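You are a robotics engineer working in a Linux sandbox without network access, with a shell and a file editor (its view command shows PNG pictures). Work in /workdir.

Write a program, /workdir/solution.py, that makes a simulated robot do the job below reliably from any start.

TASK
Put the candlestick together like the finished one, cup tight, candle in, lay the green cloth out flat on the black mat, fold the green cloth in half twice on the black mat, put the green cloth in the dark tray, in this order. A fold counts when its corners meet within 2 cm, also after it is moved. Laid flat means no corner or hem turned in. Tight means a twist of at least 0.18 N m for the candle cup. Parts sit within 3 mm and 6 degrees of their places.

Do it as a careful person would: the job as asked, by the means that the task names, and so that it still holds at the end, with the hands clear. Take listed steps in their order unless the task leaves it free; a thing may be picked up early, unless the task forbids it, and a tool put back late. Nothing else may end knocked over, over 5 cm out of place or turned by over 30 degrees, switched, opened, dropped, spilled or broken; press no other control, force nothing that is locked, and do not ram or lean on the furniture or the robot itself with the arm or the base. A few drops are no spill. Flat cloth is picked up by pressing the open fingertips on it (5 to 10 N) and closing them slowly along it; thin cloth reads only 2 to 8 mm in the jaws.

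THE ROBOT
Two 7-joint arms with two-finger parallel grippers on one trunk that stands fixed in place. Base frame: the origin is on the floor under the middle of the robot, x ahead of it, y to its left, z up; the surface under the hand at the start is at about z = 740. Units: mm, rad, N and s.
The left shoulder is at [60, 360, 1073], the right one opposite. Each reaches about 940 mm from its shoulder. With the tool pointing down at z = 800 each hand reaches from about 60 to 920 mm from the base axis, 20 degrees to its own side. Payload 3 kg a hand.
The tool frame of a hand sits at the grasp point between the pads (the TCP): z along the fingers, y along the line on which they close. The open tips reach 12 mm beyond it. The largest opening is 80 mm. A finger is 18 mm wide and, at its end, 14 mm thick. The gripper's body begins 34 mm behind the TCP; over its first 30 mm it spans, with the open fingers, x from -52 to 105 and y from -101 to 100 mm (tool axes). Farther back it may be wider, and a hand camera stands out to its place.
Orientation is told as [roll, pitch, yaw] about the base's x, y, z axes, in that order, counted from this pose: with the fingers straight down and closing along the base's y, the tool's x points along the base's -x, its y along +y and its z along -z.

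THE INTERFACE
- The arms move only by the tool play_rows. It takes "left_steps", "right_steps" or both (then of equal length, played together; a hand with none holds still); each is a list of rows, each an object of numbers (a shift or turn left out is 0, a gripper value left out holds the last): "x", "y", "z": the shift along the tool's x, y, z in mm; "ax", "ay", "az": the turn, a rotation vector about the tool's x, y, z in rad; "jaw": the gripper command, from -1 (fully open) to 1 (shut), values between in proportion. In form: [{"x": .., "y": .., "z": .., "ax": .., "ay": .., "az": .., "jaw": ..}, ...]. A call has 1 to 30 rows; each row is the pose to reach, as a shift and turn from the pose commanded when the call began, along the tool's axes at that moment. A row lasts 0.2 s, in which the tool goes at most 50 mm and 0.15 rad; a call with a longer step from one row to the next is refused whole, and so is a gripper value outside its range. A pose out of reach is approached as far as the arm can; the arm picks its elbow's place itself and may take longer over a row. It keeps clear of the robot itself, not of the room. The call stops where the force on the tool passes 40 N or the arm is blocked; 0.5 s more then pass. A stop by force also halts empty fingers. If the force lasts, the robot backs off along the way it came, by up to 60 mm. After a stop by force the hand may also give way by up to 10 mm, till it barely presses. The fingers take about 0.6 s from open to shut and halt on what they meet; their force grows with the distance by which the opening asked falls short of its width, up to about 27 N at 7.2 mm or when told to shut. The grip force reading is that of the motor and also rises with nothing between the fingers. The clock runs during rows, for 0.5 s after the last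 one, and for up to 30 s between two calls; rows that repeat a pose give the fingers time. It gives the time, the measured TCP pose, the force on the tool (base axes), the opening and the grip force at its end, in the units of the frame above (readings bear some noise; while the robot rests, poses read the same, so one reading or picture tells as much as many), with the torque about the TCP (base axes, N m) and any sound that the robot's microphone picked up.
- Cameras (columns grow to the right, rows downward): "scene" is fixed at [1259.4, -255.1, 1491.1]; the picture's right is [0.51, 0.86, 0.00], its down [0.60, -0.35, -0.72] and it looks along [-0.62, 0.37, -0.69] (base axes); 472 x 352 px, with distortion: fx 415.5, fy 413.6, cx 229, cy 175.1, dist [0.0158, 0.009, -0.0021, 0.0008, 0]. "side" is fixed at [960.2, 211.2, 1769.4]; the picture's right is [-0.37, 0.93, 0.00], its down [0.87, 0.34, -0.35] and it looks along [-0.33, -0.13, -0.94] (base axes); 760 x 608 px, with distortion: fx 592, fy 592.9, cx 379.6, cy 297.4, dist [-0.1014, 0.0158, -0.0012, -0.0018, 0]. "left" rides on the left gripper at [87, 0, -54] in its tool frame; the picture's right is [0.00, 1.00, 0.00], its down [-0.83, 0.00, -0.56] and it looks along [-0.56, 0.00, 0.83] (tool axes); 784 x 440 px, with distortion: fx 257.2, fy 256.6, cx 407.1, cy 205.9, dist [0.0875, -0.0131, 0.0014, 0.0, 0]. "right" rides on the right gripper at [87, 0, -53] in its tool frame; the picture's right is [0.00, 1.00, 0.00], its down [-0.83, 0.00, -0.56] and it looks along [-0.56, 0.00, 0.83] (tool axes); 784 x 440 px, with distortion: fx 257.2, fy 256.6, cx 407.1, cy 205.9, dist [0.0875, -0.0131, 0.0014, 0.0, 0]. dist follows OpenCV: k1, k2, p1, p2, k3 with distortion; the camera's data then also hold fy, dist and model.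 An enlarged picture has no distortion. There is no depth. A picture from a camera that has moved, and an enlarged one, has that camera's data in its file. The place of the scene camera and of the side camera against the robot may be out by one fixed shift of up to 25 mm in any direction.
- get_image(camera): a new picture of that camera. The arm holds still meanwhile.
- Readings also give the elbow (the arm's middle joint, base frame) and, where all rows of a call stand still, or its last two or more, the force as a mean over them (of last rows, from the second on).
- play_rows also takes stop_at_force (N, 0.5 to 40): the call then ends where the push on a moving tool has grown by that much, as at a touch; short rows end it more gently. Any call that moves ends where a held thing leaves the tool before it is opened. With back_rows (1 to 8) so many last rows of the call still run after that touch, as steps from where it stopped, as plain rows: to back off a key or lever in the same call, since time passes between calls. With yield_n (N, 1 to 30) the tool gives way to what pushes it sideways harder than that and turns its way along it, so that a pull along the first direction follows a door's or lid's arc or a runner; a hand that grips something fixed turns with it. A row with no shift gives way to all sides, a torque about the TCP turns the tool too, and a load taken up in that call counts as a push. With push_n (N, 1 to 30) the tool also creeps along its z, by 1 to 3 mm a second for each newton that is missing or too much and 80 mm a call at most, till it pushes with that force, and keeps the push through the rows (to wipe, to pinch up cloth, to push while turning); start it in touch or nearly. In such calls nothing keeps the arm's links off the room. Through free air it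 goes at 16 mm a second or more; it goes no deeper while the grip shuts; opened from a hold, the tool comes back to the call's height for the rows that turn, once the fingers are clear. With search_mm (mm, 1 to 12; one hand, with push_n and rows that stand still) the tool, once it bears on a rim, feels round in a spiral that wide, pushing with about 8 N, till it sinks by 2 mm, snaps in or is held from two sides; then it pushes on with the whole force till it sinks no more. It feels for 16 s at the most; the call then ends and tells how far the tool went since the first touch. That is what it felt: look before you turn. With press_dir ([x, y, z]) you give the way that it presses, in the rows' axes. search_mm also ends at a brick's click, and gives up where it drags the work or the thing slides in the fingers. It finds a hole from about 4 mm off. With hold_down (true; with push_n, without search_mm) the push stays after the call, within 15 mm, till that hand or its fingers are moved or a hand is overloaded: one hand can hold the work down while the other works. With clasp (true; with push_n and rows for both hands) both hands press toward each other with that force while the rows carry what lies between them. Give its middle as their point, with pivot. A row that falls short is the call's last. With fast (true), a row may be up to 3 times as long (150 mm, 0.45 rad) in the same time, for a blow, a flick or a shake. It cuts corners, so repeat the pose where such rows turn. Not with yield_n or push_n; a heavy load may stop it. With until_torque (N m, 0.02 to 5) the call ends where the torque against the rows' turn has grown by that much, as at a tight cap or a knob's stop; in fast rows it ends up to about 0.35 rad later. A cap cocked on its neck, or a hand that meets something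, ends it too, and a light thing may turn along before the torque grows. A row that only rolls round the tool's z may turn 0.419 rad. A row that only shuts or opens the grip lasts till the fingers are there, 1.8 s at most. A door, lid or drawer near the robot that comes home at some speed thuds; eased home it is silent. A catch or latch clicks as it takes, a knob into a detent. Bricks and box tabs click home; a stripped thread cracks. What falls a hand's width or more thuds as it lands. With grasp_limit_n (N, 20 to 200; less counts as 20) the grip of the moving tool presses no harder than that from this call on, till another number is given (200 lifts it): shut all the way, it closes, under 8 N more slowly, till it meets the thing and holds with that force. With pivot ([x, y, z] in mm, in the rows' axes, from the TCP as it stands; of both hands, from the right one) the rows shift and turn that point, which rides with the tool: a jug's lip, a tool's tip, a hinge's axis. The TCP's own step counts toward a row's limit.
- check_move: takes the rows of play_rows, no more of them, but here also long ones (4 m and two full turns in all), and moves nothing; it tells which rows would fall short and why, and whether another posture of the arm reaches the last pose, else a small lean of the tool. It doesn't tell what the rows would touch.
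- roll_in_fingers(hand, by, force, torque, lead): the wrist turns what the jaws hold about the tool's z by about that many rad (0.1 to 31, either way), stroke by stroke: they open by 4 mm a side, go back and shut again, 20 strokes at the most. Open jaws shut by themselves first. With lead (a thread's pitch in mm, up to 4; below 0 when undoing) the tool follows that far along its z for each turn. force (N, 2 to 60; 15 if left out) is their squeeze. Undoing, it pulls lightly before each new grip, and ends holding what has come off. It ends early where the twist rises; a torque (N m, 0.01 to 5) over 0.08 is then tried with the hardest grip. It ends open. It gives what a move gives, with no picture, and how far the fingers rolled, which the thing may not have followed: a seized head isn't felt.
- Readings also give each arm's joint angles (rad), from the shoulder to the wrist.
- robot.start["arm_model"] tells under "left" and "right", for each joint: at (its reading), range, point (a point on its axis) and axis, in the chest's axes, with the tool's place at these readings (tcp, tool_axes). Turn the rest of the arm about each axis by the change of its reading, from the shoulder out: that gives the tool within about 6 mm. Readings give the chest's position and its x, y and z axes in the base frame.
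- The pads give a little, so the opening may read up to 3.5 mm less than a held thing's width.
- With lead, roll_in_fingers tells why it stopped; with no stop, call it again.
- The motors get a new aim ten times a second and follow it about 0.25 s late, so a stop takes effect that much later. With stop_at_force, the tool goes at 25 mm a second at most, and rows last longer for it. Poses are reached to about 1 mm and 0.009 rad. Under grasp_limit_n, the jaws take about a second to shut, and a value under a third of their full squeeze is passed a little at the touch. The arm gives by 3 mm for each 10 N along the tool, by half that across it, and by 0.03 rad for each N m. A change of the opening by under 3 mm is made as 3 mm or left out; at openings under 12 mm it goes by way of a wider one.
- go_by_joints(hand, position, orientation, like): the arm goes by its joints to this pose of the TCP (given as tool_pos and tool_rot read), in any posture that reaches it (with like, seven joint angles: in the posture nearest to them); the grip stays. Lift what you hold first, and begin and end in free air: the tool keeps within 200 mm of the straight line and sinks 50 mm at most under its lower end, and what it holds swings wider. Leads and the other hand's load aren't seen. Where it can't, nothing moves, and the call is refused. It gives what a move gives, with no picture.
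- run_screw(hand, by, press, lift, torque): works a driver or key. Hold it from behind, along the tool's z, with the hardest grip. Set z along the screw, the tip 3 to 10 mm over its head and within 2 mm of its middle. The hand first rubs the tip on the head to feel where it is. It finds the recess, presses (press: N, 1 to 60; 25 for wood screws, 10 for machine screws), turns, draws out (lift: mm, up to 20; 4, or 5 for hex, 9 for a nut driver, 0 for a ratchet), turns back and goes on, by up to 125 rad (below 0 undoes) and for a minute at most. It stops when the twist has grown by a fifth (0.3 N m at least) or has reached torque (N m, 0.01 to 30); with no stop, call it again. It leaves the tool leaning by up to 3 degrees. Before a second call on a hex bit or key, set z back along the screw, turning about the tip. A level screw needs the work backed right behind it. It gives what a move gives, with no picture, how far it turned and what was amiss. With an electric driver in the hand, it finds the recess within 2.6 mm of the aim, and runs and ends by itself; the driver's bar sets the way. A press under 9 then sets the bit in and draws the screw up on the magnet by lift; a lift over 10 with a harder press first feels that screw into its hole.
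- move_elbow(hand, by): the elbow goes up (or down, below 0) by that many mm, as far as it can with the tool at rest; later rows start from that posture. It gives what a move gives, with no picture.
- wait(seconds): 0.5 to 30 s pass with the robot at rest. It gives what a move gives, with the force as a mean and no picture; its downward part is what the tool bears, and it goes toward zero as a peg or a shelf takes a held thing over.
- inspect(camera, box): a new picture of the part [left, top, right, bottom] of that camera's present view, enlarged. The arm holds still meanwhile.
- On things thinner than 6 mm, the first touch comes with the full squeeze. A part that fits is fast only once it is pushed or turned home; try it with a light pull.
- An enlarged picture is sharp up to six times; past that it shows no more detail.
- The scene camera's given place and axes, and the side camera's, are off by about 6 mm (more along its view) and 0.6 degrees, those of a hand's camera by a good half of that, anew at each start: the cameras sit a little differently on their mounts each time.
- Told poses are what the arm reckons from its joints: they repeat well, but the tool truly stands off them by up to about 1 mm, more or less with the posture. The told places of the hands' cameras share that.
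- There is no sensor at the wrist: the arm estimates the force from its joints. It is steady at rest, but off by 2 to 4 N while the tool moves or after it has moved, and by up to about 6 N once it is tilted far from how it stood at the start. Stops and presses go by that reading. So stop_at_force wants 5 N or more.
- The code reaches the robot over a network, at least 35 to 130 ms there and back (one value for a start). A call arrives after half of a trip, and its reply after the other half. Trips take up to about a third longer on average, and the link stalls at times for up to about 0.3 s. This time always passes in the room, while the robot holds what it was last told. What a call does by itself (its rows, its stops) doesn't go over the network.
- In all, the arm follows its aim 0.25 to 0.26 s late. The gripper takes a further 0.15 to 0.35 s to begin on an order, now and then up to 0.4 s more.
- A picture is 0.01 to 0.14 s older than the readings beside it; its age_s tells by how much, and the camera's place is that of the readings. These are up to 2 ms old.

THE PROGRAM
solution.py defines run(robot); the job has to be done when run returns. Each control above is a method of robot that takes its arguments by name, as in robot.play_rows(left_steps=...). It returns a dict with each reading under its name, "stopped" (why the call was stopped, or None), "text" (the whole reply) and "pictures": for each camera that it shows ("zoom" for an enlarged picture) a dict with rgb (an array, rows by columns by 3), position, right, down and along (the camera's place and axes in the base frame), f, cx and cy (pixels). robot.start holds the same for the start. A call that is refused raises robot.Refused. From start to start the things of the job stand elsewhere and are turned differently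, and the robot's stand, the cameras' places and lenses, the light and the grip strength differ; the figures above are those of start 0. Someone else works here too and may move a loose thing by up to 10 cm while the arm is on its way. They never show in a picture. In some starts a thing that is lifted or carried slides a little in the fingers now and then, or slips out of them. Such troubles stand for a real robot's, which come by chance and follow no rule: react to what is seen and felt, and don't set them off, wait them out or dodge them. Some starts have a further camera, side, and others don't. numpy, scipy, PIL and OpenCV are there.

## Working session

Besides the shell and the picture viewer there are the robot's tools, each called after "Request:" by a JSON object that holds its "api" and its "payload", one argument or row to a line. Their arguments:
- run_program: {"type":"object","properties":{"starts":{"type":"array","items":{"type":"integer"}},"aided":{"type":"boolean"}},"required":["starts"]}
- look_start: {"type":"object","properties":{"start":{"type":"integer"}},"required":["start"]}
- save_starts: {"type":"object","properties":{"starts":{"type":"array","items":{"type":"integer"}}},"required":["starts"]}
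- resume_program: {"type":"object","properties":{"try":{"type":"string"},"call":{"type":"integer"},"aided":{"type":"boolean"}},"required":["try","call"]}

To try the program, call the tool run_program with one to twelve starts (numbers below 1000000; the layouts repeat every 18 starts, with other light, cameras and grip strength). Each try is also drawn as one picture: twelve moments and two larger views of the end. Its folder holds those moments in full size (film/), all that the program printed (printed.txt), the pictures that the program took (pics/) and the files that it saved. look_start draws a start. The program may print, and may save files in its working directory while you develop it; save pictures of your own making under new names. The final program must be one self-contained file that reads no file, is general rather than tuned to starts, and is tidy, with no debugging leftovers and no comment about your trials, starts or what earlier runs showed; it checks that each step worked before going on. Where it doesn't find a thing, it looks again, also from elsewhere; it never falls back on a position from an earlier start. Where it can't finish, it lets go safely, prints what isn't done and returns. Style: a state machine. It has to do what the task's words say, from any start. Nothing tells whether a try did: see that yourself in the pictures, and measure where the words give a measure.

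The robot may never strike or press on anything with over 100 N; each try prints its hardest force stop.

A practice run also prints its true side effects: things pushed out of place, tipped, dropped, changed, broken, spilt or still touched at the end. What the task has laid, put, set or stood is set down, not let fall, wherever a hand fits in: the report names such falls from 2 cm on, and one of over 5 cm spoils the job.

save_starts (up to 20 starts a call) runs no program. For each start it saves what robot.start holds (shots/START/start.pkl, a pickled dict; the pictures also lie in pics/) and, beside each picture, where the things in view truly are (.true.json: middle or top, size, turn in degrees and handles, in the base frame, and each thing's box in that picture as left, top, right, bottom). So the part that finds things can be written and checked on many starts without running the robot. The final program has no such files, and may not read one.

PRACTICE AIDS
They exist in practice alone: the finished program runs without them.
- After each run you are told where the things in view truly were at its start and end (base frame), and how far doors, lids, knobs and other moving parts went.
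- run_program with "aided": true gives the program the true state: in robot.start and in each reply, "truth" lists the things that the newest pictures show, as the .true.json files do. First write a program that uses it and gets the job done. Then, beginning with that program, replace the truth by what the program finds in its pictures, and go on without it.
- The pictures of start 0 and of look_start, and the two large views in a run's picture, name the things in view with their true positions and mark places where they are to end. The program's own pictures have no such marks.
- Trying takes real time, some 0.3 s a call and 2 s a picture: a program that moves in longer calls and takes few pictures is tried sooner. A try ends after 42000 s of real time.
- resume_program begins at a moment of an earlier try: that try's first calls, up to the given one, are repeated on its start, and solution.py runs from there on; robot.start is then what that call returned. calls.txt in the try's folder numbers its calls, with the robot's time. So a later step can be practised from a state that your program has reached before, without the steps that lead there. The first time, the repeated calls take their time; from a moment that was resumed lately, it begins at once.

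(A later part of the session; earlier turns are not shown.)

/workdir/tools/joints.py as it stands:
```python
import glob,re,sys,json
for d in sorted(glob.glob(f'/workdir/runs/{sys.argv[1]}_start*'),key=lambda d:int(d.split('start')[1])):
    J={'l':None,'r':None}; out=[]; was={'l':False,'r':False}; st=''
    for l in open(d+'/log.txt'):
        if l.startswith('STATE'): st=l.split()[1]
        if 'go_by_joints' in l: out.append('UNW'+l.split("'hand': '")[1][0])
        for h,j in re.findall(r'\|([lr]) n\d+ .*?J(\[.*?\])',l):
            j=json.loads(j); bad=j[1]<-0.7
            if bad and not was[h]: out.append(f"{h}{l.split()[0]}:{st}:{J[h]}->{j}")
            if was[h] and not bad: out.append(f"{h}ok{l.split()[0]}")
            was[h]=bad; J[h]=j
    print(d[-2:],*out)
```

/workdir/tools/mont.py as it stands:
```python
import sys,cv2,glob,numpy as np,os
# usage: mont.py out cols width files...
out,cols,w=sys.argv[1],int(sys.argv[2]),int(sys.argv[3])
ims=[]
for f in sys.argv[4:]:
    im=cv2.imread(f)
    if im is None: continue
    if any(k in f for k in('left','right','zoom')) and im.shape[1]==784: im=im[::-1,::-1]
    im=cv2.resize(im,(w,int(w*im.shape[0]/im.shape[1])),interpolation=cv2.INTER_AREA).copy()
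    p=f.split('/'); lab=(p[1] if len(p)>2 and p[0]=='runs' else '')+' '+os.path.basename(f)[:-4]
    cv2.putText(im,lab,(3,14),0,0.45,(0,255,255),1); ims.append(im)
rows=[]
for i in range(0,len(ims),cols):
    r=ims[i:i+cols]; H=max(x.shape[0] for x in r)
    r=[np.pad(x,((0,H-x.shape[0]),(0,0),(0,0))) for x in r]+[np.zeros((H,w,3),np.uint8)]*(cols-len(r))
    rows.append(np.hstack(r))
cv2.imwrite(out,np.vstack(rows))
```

```bash
cd /workdir; cat tools/dry_job.py; sed -n 1,130p src/30_table.py | head -60; cat dev/lib.py | head -80
```

```text
# whole job on the stand-in; the cloth is a drawn rectangle that jumps from step to step
exec(open('/workdir/tools/fake3.py').read())
for d in 'lib dbg stick1 full cloth4 cloth5'.split(): exec(open(f'/workdir/dev/{d}.py').read())
import time
class Fake4(Fake3):
    clothy=False; V=0
    def put(s,x,y,a,b,t=0.03): s.rect=Rectangle(np.array([x,y+s.dy],float),np.array([a,b],float),t)
    def play_rows(s,**k):
        if not s.clothy: r=super().play_rows(**k)
        else:
            s.held=float(os.environ.get("HELD",4.6)); r=Fake.play_rows(s,**k); b=s.job.bench
            for h in HANDS:
                if h+'_steps' in k:
                    P=s.P[h]; w=r[h+'_width']; z=hand_points(P,w)[:,2].min()-742; room=b.room_for(h,P,w)
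                    if s.V or z<-1 or room<4: print('  ',h[0],P.point.round(),round(P.yaw,2),P.lean,'w',round(w),'low',round(z),'room',round(room))
        r['clock']=round(s.t,1); return r
    def render(s,h,box=None):
        c=super().render(h,box); v=View(c,h); im=c['rgb']; yy,xx=np.mgrid[:440,:784]; G=v.on_plane(np.c_[xx.ravel(),yy.ravel()],746.).reshape(440,784,3)
        m=s.rect.outside(G)<0; im[m]=(60,150,100); im[m&((s.rect.local(G)[...,0]+s.rect.size[0]/2)%48.7<9.5)]=(215,215,210); return c
for k in map(int,sys.argv[2:]):
    if os.path.exists('log.txt'): os.remove('log.txt')
    rng=np.random.default_rng(k); drops={} if k<18 else {p:rng.choice(p.falls) for p in rng.choice(np.array(PARTS[1:],object),2,replace=False)}
    r=Fake4(k%18,drops=drops,seed=k); r.V=int(sys.argv[1])>1; r.put(760,120,120,140,0.5); t=time.process_time()
    spy,job=watched(r); r.job=job; w=job.cloth; w.stretch=lambda *a:262.; seq=iter([(750,90,190,200,.3),(745,80,292,292)]*9); bad=[1]
    if os.environ.get('INS'): instrument(spy,job)
    def after(name,then):
        f=getattr(w,name)
        def g(*a): r.clothy=True; print('CLOTH',name,round(r.t)); f(*a); then()
        setattr(w,name,g)
    after('open_further',lambda: r.put(*next(seq))); after('fold_first',lambda: r.put(686,85,150,296)); after('smooth',lambda:0)
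    after("fold_second",lambda: r.put(700,130-(r.dy>50)*80,152,152)); after('stow',lambda: r.put(755,392,*((170,175) if bad and bad.pop() else (152,152))))
    sh=w.shake_out; w.shake_out=lambda s,tips:(sh(s,tips),tips or r.put(760,120,150,170,0.5))
    if int(sys.argv[1]):
        job.survey(); job.done[job.BUILT]=True; r.clothy=True; r.at={p:b+[0,-900,0] for p,b in r.at.items()}; job.bench.standing={'foot':[(np.array([610,-390+r.dy]),46,26),(np.array([610,-390+r.dy]),27,246)]}
        job.survey=lambda:State.JUDGE_OPEN_CLOTH
    job.run(); os.rename('log.txt',f'log{k}.txt')
    print(k,sum(job.done.values()),'sim',round(r.t),'calls',r.n,'cpu',round(time.process_time()-t),'site',r.at[FOOT][:2],[round(b[2]-740) for b in r.at.values()],{a:round(b) for a,b in r.worst.items() if b<12},flush=True)
# ---------------------------------------------------------------------------------------------------------------
# Seeing the table: colours, the mat, the tray and the cloth
# ---------------------------------------------------------------------------------------------------------------

def green(view):
    hue, saturation, value = view.hsv
    return (hue > 100) & (hue < 178) & (saturation > 0.2) & (saturation * value > 0.03)


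def black(view):
    _, saturation, value = view.hsv
    return (saturation * value < 0.06) & (value < 0.36)


def brown(view):
    green_share, blue_share, _ = view.tint
    return closed((green_share < 1.0) & (blue_share > 1.15 * green_share), 2)


def disc(radius):
    size = 2 * int(round(radius)) + 1
    return cv2.getStructuringElement(cv2.MORPH_ELLIPSE, (size, size))


def opened(mask, radius):
    return cv2.morphologyEx(mask.astype(np.uint8), cv2.MORPH_OPEN, disc(radius)) > 0


def closed(mask, radius):
    return cv2.morphologyEx(mask.astype(np.uint8), cv2.MORPH_CLOSE, disc(radius)) > 0


def grown(mask, radius):
    return cv2.dilate(mask.astype(np.uint8), disc(radius)) > 0


def patches(mask):
    """The connected patches of a mask, largest first."""
    count, labels, stats, _ = cv2.connectedComponentsWithStats(mask.astype(np.uint8))
    return [labels == k for k in sorted(range(1, count), key=lambda k: -stats[k, cv2.CC_STAT_AREA])[:40]]


def seen_as(colour, views, grid, z):
    """The cells of a level plane that have this colour in most of the views that show them."""
    points = at(grid.xy, z)
    shown = np.array([view.sees(points) for view in views])
    votes = np.array([view.sample(points, colour(view)) for view in views])
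    return (votes * shown).sum(0) > 0.5 * shown.sum(0)


def cloth_pixels(view):
    """Green, with the white stripes that lie between or beside it."""
    hue, saturation, value = view.hsv
    body = opened(green(view), 1)
    reach = view.focal[0] * 16.0 / (view.position[2] - TABLE_GUESS)
    gap = cv2.distanceTransform((~body).astype(np.uint8), cv2.DIST_L2, 3)
    mat_level = value[black(view) & (gap > reach) & (gap < 3 * reach)]
    bright = value > 1.6 * (np.median(mat_level) if len(mat_level) > 50 else 0.2)
    stripes = bright & ((saturation < 0.17) | ((hue > 55) & (hue < 190))) & (gap < reach)
    return closed(body | stripes, max(1, reach / 8)) & (view.hidden == 0)
import time as _time, sys as _sys, traceback as _tb
STARTS=[[546.9, 179.5, 1081.0], [503.3, 237.9, 984.0], [531.1, 264.3, 994.3], [599.8, 357.1, 1027.2], [628.7, 208.8, 1005.8], [649.5, 241.4, 1083.2], [544.0, 266.3, 1034.1], [646.2, 227.4, 1089.8], [591.4, 168.0, 984.3], [476.9, 203.0, 1015.7], [470.5, 206.8, 1028.1], [578.8, 224.2, 1091.5], [488.5, 215.4, 990.8], [652.1, 199.1, 1008.7], [555.9, 170.2, 1036.3], [479.8, 198.8, 1085.2], [625.7, 274.0, 1054.8], [611.1, 245.1, 990.0]]
def which(robot): return int(np.argmin(np.linalg.norm(np.array(STARTS)-robot.start['left_tool_pos'],axis=1)))
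np.set_printoptions(suppress=True,precision=1,linewidth=200)
_T0=_time.time()
def log(*a):
    with open('log.txt','a') as f: print(*a,file=f)
class Spy:
    def __init__(s,robot):
        s.r=robot; s.start=robot.start; s.Refused=robot.Refused; s.n=0; s.truth={}; s.clock=0; s.note(robot.start)
    def note(s,r):
        if r.get('truth'): s.truth={t['name']:t for t in r['truth']}
    def __getattr__(s,name):
        f=getattr(s.r,name)
        def g(**k):
            s.n+=1; r=f(**k); s.note(r); s.clock=r.get('clock',s.clock)
            opts={a:b for a,b in k.items() if not a.endswith('_steps')}
            line=f'  #{s.n} {name} {opts} t={s.clock} rt={_time.time()-_T0:.0f}'
            for h in HANDS:
                if h+'_steps' in k and h+'_tool_pos' in r: line+=f" |{h[0]} n{len(k[h+'_steps'])} {r[h+'_tool_pos']} {r[h+'_tool_rot']} F{r[h+'_ft_force']} T{r[h+'_torque']} w{r[h+'_width']} g{r[h+'_gripper_force']} J{np.round(r[h+'_joint angles'][:3],2).tolist()}"
            extra=[l for l in r['text'].split('\n') if l and not l.startswith(('clock','left_','right_','chest','left joints','right joints'))]
            if name not in('get_image','inspect') and extra: line+=' >> '+' / '.join(extra)[:400]
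            log(line); return r
        return g
def resumed(robot):
    spy=Spy(robot)
    if not all(h in robot.start.get('pictures',{}) for h in HANDS):
        pics={h:spy.get_image(camera=h)['pictures'][h] for h in HANDS}
        spy.start=dict(robot.start,pictures=pics)
    return spy
```

```bash
cd /workdir; ls runs/049_start86/top_*; python tools/mont.py /tmp/m86.png 6 260 $(ls runs/049_start86/top_*.png | tail -22 | head -14); grep -n "RECT" runs/049_start86/log.txt | tail -12 | cut -c1-160; python tools/joints.py 049
```

```text
runs/049_start86/top_01.png
runs/049_start86/top_02.png
runs/049_start86/top_03.png
runs/049_start86/top_04.png
runs/049_start86/top_05.png
runs/049_start86/top_06.png
runs/049_start86/top_07.png
runs/049_start86/top_08.png
runs/049_start86/top_09.png
runs/049_start86/top_10.png
runs/049_start86/top_11.png
runs/049_start86/top_12.png
runs/049_start86/top_13.png
runs/049_start86/top_14.png
runs/049_start86/top_15.png
runs/049_start86/top_16.png
runs/049_start86/top_17.png
runs/049_start86/top_18.png
runs/049_start86/top_19.png
runs/049_start86/top_20.png
runs/049_start86/top_21.png
runs/049_start86/top_22.png
runs/049_start86/top_23.png
runs/049_start86/top_24.png
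runs/049_start86/top_25.png
runs/049_start86/top_26.png
runs/049_start86/top_27.png
runs/049_start86/top_28.png
runs/049_start86/top_29.png
runs/049_start86/top_30.png
runs/049_start86/top_31.png
runs/049_start86/top_32.png
runs/049_start86/top_33.png
runs/049_start86/top_34.png
runs/049_start86/top_35.png
runs/049_start86/top_36.png
runs/049_start86/top_37.png
runs/049_start86/top_38.png
runs/049_start86/top_39.png
runs/049_start86/top_40.png
runs/049_start86/top_41.png
runs/049_start86/top_42.png
runs/049_start86/top_43.png
runs/049_start86/top_44.png
runs/049_start86/top_45.png
runs/049_start86/top_46.png
runs/049_start86/top_47.png
runs/049_start86/top_48.png
runs/049_start86/top_49.png
runs/049_start86/top_50.png
runs/049_start86/top_51.png
runs/049_start86/top_52.png
runs/049_start86/top_53.png
runs/049_start86/top_54.png
runs/049_start86/top_55.png
runs/049_start86/top_56.png
runs/049_start86/top_57.png
runs/049_start86/top_58.png
runs/049_start86/top_59.png
runs/049_start86/top_60.png
runs/049_start86/top_61.png
runs/049_start86/top_62.png
runs/049_start86/top_63.png
1915:RECT 52 1262 [744.  137.9] [158.  279.1] -0.52 0.689 top None
1946:RECT 53 1281 [874.2  85.2] [229.7 295.2] 0.53 0.647 top None
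1974:RECT 54 1299 [739.2 115.7] [144.  326.8] -0.69 0.651 top None
2008:RECT 55 1321 [917.3 152.6] [135.4 312.6] -0.11 0.672 top None
2022:RECT 56 1327 [917.  152.8] [134.8 312.6] -0.11 0.673 top None
2036:RECT 57 1333 [916.7 153. ] [135.1 312. ] -0.11 0.672 top None
2050:RECT 58 1339 [916.8 152.1] [134.8 313. ] -0.11 0.673 top None
2064:RECT 59 1345 [917.  152.6] [134.7 312.7] -0.11 0.675 top None
2078:RECT 60 1351 [916.9 152.6] [135.  312.1] -0.11 0.675 top None
2092:RECT 61 1357 [916.9 153. ] [135.1 312.6] -0.11 0.675 top None
2106:RECT 62 1363 [917.2 152.1] [135.1 312.7] -0.11 0.672 top None
2120:RECT 63 1369 [917.4 152.5] [135.3 312.1] -0.11 0.673 top None
84 UNWr UNWl UNWl UNWl UNWr UNWl UNWr UNWl UNWr UNWl
85 UNWl UNWr UNWr
86 UNWl UNWr UNWl UNWr UNWr UNWl UNWr
87 UNWr
88 UNWr UNWr
89 UNWl UNWl UNWr
90 UNWr UNWr
91
92 UNWr
93 UNWr UNWl UNWr l#670:spread:[-0.5, -0.17, 0.21]->[2.82, -1.12, -1.94] UNWl lok#674 l#675:spread:[0.46, -0.21, -0.72]->[2.8, -1.17, -1.81] UNWl lok#691 UNWl UNWr UNWl UNWl UNWl UNWr UNWl UNWl UNWr
94 UNWl UNWr
95 UNWl UNWr
```

```bash
cd /workdir; python tools/mont.py /tmp/m86.png 4 330 runs/049_start86/top_5[2345].png; sed -n 1975,2026p runs/049_start86/log.txt | cut -c1-260; grep -n "^  #6[67][0-9] " runs/049_start93/log.txt | cut -c1-330
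```

```text
MEAS {"label": "trail", "n": 1299, "shot": 54, "t": 2611.9, "folds": 0, "sides": [84.9, 273.2, 117.0, 322.6], "gaps": [-7.3, 9.4, 11.4, 47.8], "area": 30632, "pts": [[610.2, 6.0], [693.9, -8.2], [868.1, 202.3], [780.6, 279.9]], "misfit": 207.1, "faults": null,
STATE spread t 2611.9 rt 13346
  #1300 check_move {} t=2611.9 rt=13348 >> every row is in reach
> pinch
  #1301 play_rows {} t=2616.1 rt=13357 |r n11 [642.8, 45.6, 1060.2] [0.003, 0.001, 1.159] F[-0.2, 0.4, 3.3] T[0.13, -0.07, 0.08] w44.0 g0.1 J[0.82, 0.55, -0.3]
  #1302 play_rows {} t=2619.4 rt=13366 |l n9 [841.2, 219.7, 1060.5] [0.051, -0.08, -0.761] F[-0.2, 0.0, -0.5] T[0.09, 0.2, 0.05] w44.4 g0.1 J[0.05, 0.9, 0.28]
  #1303 play_rows {} t=2621.6 rt=13374 |l n8 [841.5, 219.6, 770.6] [0.0, -0.056, -0.761] F[0.0, 1.7, 1.3] T[-0.14, 0.19, 0.09] w44.4 g0.1 J[0.05, 1.25, 0.24] |r n8 [643.1, 45.0, 768.4] [0.003, 0.001, 1.159] F[-1.3, -0.9, 1.4] T[0.1, -0.16, 0.09] w44.0 g0.1 J[0
> close_on 25.0
  #1304 play_rows {} t=2622.3 rt=13381 |l n1 [841.3, 219.9, 760.1] [0.003, -0.047, -0.761] F[-0.6, 2.2, 0.5] T[-0.34, 0.04, 0.01] w44.4 g0.0 J[0.06, 1.27, 0.23] |r n1 [642.9, 45.5, 759.3] [0.003, 0.001, 1.159] F[-0.7, 1.5, 1.8] T[-0.14, -0.03, 0.14] w44.0 g0.0
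  #1305 play_rows {'push_n': 7.0, 'grasp_limit_n': 200.0} t=2630.5 rt=13470 |l n7 [842.0, 218.9, 755.6] [0.0, -0.053, -0.76] F[0.8, -1.7, 7.2] T[0.03, 0.28, 0.2] w2.0 g10.1 J[0.06, 1.29, 0.23] |r n7 [643.5, 46.7, 758.4] [-0.005, 0.0, 1.157] F[-0.6, 2.7, 7.2] T
  #1306 play_rows {} t=2631.2 rt=13478 |l n1 [842.0, 218.9, 755.6] [0.0, -0.053, -0.76] F[0.9, -1.8, 7.1] T[0.03, 0.27, 0.21] w2.0 g10.3 J[0.06, 1.29, 0.23] |r n1 [643.5, 46.7, 758.4] [-0.005, 0.0, 1.157] F[-0.7, 2.8, 7.2] T[-0.12, -0.13, 0.09] w3.2 g10.7 J[0.
  #1307 play_rows {} t=2632.9 rt=13496 |l n2 [841.9, 218.7, 776.3] [0.0, -0.049, -0.759] F[0.9, -0.1, 0.0] T[0.0, 0.25, 0.09] w2.0 g10.0 J[0.05, 1.24, 0.24] |r n2 [642.6, 46.0, 779.9] [-0.002, 0.005, 1.157] F[-1.7, -0.2, 1.3] T[-0.03, -0.23, 0.01] w3.2 g9.0 J[
closed {'left': (2.0, 10.0), 'right': (3.2, 9.0)}
pinched {'left': (2.0, array([841.7, 219.1]), array([-0.7, -0.7]), -0.8), 'right': (3.2, array([643.,  45.]), array([ 0.9, -0.4]), 1.2)}
  #1308 play_rows {} t=2635.8 rt=13533 |l n11 [660.2, 205.8, 1070.9] [0.002, -0.002, 0.089] F[0.9, -0.5, 0.2] T[0.02, 0.17, 0.07] w2.0 g9.6 J[0.08, 0.22, 0.18] |r n11 [660.8, -52.2, 1071.0] [-0.002, -0.005, 2.005] F[-0.6, -0.7, 1.5] T[0.08, -0.05, 0.12] w3.2 g
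> stretch 660.7777674066656 240.0
  #1309 play_rows {'stop_at_force': 5.0} t=2637.2 rt=13547 |l n8 [660.8, 212.5, 1072.5] [-0.002, -0.002, 0.089] F[-0.3, -2.5, 1.3] T[0.01, 0.15, 0.13] w2.0 g10.2 J[0.07, 0.22, 0.18] |r n8 [660.8, -56.5, 1072.4] [-0.002, -0.007, 2.007] F[-1.4, 2.5, -0.3] T[0.03
span 263
  #1310 play_rows {} t=2639.7 rt=13575 |l n6 [501.3, 210.3, 1072.0] [0.002, 0.005, 0.089] F[-0.4, -0.7, 0.1] T[0.11, 0.2, 0.07] w2.0 g9.6 J[0.11, -0.24, 0.21] |r n6 [502.4, -55.4, 1071.0] [0.004, 0.005, 2.014] F[-1.1, 1.4, 0.3] T[-0.1, -0.09, 0.12] w3.2 g9.1 J
  #1311 play_rows {} t=2644.2 rt=13633 |l n19 [860.4, 209.6, 767.8] [-0.033, -0.117, 0.089] F[-0.2, 0.1, -0.3] T[0.09, 0.25, 0.16] w2.0 g9.7 J[0.14, 1.3, 0.11] |r n19 [862.8, -54.3, 768.7] [-0.424, 0.03, 2.011] F[-2.3, 0.7, 1.4] T[-0.06, -0.03, 0.05] w3.2 g9.5
  #1312 play_rows {} t=2644.9 rt=13644 |l n1 [861.1, 209.8, 762.7] [-0.033, -0.117, 0.089] F[-0.5, -0.3, -0.9] T[0.23, 0.2, 0.02] w2.0 g10.1 J[0.14, 1.32, 0.11] |r n1 [862.5, -54.7, 771.2] [-0.424, 0.03, 2.011] F[-2.8, 1.1, 2.6] T[-0.24, -0.07, 0.05] w3.2 g8.4
  #1313 play_rows {} t=2646.1 rt=13656 |l n1 [861.0, 209.8, 762.5] [-0.033, -0.117, 0.089] F[-0.5, -0.1, -1.1] T[0.23, 0.2, 0.04] w32.0 g0.1 J[0.14, 1.32, 0.11] |r n1 [862.5, -54.7, 771.6] [-0.424, 0.03, 2.011] F[-3.5, 1.4, 1.5] T[-0.25, -0.24, 0.08] w32.0 g0.
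  #1314 play_rows {} t=2648.4 rt=13678 |l n8 [905.5, 210.6, 821.7] [-0.122, -0.433, 0.115] F[0.4, 0.3, -0.1] T[0.08, 0.23, 0.02] w32.0 g0.0 J[0.12, 1.19, 0.09] |r n8 [890.8, -54.2, 851.9] [-0.749, 0.063, 1.988] F[-4.8, 2.7, 0.2] T[-0.1, -0.28, -0.22] w32.2 g0.
  #1315 play_rows {} t=2650.5 rt=13700 |l n7 [905.3, 210.3, 1060.3] [-0.122, -0.433, 0.113] F[1.3, 1.3, 1.5] T[-0.12, 0.32, 0.1] w32.0 g0.1 J[0.12, 0.88, 0.11] |r n7 [890.4, -53.8, 1060.3] [-0.747, 0.065, 1.988] F[-5.5, 1.7, 1.7] T[-0.11, -0.25, -0.25] w32.2 g
STATE judge_open_cloth t 2650.5 rt 13700
> look right 430.0
  #1316 play_rows {} t=2653.9 rt=13709 |l n10 [529.9, 398.6, 1059.4] [0.003, -0.001, 0.087] F[0.8, 1.1, -1.0] T[-0.07, 0.27, 0.03] w32.0 g0.1 J[-0.17, -0.22, 0.08]
  #1317 play_rows {} t=2656.2 rt=13715 |r n9 [686.5, 89.3, 1057.1] [0.004, 0.408, 3.138] F[-2.5, 1.2, 1.0] T[-0.07, -0.21, 0.16] w80.0 g0.1 J[0.65, 0.56, 0.02]
  #1318 inspect {'camera': 'right', 'box': [145, 0, 651, 283]} t=2656.2 rt=13717
  #1319 play_rows {} t=2657.8 rt=13721 |r n3 [759.0, 120.1, 1119.3] [-0.004, 0.548, 3.14] F[-3.1, 2.8, 0.8] T[-0.3, -0.26, -0.06] w80.0 g0.1 J[0.66, 0.84, -0.0]
  #1320 get_image {'camera': 'right'} t=2657.8 rt=13722
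  #1321 inspect {'camera': 'right', 'box': [262, 56, 503, 192]} t=2657.8 rt=13724
away area 0.33 truth None None
RECT 55 1321 [917.3 152.6] [135.4 312.6] -0.11 0.672 top None
MEAS {"label": "away", "n": 1321, "shot": 55, "t": 2657.8, "folds": 0, "sides": [31.2, 288.9, 105.3, 312.8], "gaps": [-9.0, -6.8, 8.6, 27.6], "area": 28427, "pts": [[881.1, 12.3], [912.3, 10.6], [967.3, 294.2], [866.5, 324.7]], "misfit": 260.8, "faults": null,
STATE spread t 2657.8 rt 13725
SETBACK spread no part of the cloth can be pinched 
STATE put_cloth_down t 2657.8 rt 13726
  #1322 play_rows {} t=2662.4 rt=13737 |r n11 [529.4, -300.1, 1059.9] [-0.006, 0.007, -3.138] F[-0.9, 2.3, 1.5] T[-0.14, -0.12, 0.08] w80.0 g0.0 J[0.27, -0.22, -0.14]
STATE judge_open_cloth t 2662.4 rt 13737
> look right 430.0
  #1323 play_rows {} t=2664.9 rt=13743 |r n10 [686.7, 89.4, 1055.3] [0.004, 0.396, 3.138] F[-4.3, 1.5, 2.9] T[-0.06, -0.3, 0.09] w80.0 g0.1 J[0.65, 0.57, 0.02]
  #1324 inspect {'camera': 'right', 'box': [147, 0, 649, 281]} t=2664.9 rt=13745
  #1325 play_rows {} t=2666.5 rt=13749 |r n3 [755.4, 119.1, 1120.9] [0.004, 0.496, -3.136] F[-2.9, 1.3, 2.0] T[-0.12, -0.26, 0.05] w80.0 g0.1 J[0.66, 0.88, 0.01]
  #1326 get_image {'camera': 'right'} t=2666.5 rt=13750
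  #1327 inspect {'camera': 'right', 'box': [251, 36, 506, 179]} t=2666.5 rt=13752
setback area 0.33 truth None None
RECT 56 1327 [917.  152.8] [134.8 312.6] -0.11 0.673 top None
MEAS {"label": "setback", "n": 1327, "shot": 56, "t": 2666.5, "folds": 0, "sides": [30.9, 289.8, 112.9, 313.7], "gaps": [-8.8, -7.2, 13.4, 28.4], "area": 28337, "pts": [[880.6, 12.6], [911.5, 10.9], [973.9, 294.0], [865.6, 325.9]], "misfit": 261.1, "faults": n
STATE spread t 2666.5 rt 13752
SETBACK spread no part of the cloth can be pinched 
STATE put_cloth_down t 2666.5 rt 13754
996:  #660 play_rows {} t=1214.3 rt=5681 |l n18 [825.7, 294.2, 782.8] [0.002, 0.0, -2.454] F[-0.2, -0.9, -0.4] T[0.07, -0.07, 0.14] w2.6 g7.9 J[-0.08, 1.12, 0.26]
997:  #661 play_rows {} t=1215.4 rt=5686 |l n2 [825.0, 293.4, 764.2] [0.002, -0.002, -2.454] F[-0.5, 0.3, 1.2] T[-0.07, -0.19, 0.13] w2.6 g7.4 J[-0.07, 1.16, 0.26]
998:  #662 play_rows {} t=1216.9 rt=5693 |l n1 [824.9, 293.5, 764.2] [0.002, -0.002, -2.454] F[-0.4, 0.5, 0.8] T[-0.08, -0.18, 0.13] w56.0 g0.0 J[-0.07, 1.15, 0.26]
999:  #663 play_rows {} t=1218.5 rt=5700 |l n5 [825.3, 293.7, 819.3] [0.002, -0.002, -2.454] F[0.4, -0.4, -0.8] T[0.08, 0.0, 0.07] w56.0 g0.0 J[-0.08, 1.05, 0.27]
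1000:  #664 play_rows {} t=1220.4 rt=5705 |l n7 [824.8, 293.5, 1059.9] [0.002, -0.002, -2.454] F[0.1, 0.8, -1.3] T[-0.14, -0.11, 0.17] w56.0 g0.0 J[-0.07, 0.85, 0.31]
1003:  #665 play_rows {} t=1222.8 rt=5708 |l n9 [529.5, 497.9, 1059.9] [0.003, 0.002, -2.456] F[-0.4, 0.2, 0.4] T[0.16, -0.18, 0.14] w56.0 g0.0 J[-0.5, -0.17, 0.21]
1004:  #666 play_rows {} t=1225.4 rt=5713 |r n10 [685.2, 189.4, 1057.6] [-0.002, 0.398, 3.14] F[1.1, 2.3, 1.8] T[-0.27, 0.21, -0.02] w79.7 g0.1 J[0.6, 0.92, 0.37]
1005:  #667 inspect {'camera': 'right', 'box': [164, 0, 655, 275]} t=1225.4 rt=5714
1010:  #668 check_move {} t=1225.4 rt=5717 >> every row is in reach
1012:  #669 play_rows {} t=1229.1 rt=5722 |r n11 [672.8, 182.4, 1059.0] [0.024, -0.224, 0.602] F[1.2, 1.1, 0.2] T[-0.27, 0.14, 0.07] w43.8 g0.0 J[0.63, 0.88, 0.19]
1013:  #670 play_rows {} t=1234.0 rt=5731 |l n9 [832.9, 265.9, 1058.9] [0.002, 0.045, -3.08] F[0.1, 1.6, -0.5] T[-0.21, -0.17, 0.03] w44.2 g0.0 J[2.82, -1.12, -1.94]
1014:  #671 play_rows {} t=1236.4 rt=5735 |l n9 [530.1, 497.7, 1060.0] [0.0, 0.01, -3.066] F[-0.2, 0.3, 0.2] T[0.02, -0.23, 0.12] w44.2 g0.1 J[1.27, -0.95, -1.27]
1015:  #672 play_rows {} t=1237.6 rt=5738 |l n3 [489.5, 498.6, 1149.8] [-0.006, 0.001, -3.066] F[-0.5, 1.0, -0.4] T[-0.06, -0.04, 0.04] w44.2 g0.0 J[1.15, -0.97, -1.04]
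1016:  #673 go_by_joints {'hand': 'left', 'position': [489.5, 498.6, 1149.8], 'orientation': [-0.006, 0.001, -3.066], 'like': [0.0, 0.0, 0.0, 2.162, -0.796, 1.606, -2.712]} t=1239.6 rt=5741
1017:  #674 play_rows {} t=1240.7 rt=5743 |l n3 [529.9, 499.3, 1060.4] [-0.002, -0.004, -3.059] F[-0.9, 0.4, 1.0] T[-0.14, -0.14, 0.21] w44.2 g0.1 J[0.46, -0.21, -0.72]
1018:  #675 play_rows {} t=1245.2 rt=5751 |l n9 [832.7, 265.3, 1059.3] [0.002, 0.043, -3.077] F[0.3, -0.2, -1.2] T[0.05, -0.05, 0.11] w44.2 g0.1 J[2.8, -1.17, -1.81]
1019:  #676 play_rows {} t=1247.5 rt=5758 |l n8 [833.3, 265.7, 768.1] [0.002, 0.003, -3.082] F[-0.8, 0.4, 0.3] T[-0.08, -0.19, 0.09] w44.2 g0.1 J[2.76, -1.52, -1.96] |r n8 [672.6, 181.6, 768.5] [0.0, -0.15, 0.601] F[1.0, 0.7, -0.7] T[-0.18, 0.17, 0.12] w43.8 g0.1 J[0.66, 1.29, 0.14]
1021:  #677 play_rows {} t=1248.4 rt=5763 |l n1 [832.6, 266.0, 759.0] [0.002, 0.003, -3.08] F[-0.5, 0.2, -0.4] T[-0.14, -0.11, 0.22] w44.2 g0.0 J[2.77, -1.54, -1.97] |r n1 [673.9, 181.6, 759.9] [0.0, -0.152, 0.601] F[0.0, 1.4, 1.1] T[-0.2, 0.04, 0.07] w43.8 g0.0 J[0.66, 1.32, 0.14]
1022:  #678 play_rows {'push_n': 7.0, 'grasp_limit_n': 200.0} t=1251.1 rt=5783 |l n7 [833.9, 266.4, 757.3] [-0.003, 0.0, -3.075] F[-1.0, 1.1, 7.8] T[-0.09, -0.12, 0.16] w1.9 g39.3 J[2.79, -1.55, -1.97] |r n7 [674.8, 182.9, 757.3] [0.002, -0.15, 0.599] F[1.3, 2.0, 7.4] T[-0.4, 0.28, 0.04] w8.6 g36.1 J[0.67, 1.36, 0.14]
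1023:  #679 play_rows {} t=1251.9 rt=5791 |l n1 [833.9, 266.5, 757.3] [-0.003, 0.0, -3.075] F[-0.8, 0.9, 7.4] T[-0.09, -0.11, 0.15] w1.9 g38.6 J[2.79, -1.55, -1.97] |r n1 [674.8, 183.0, 757.3] [0.0, -0.15, 0.599] F[1.2, 1.7, 7.6] T[-0.43, 0.27, 0.04] w8.6 g36.2 J[0.67, 1.36, 0.14]
```

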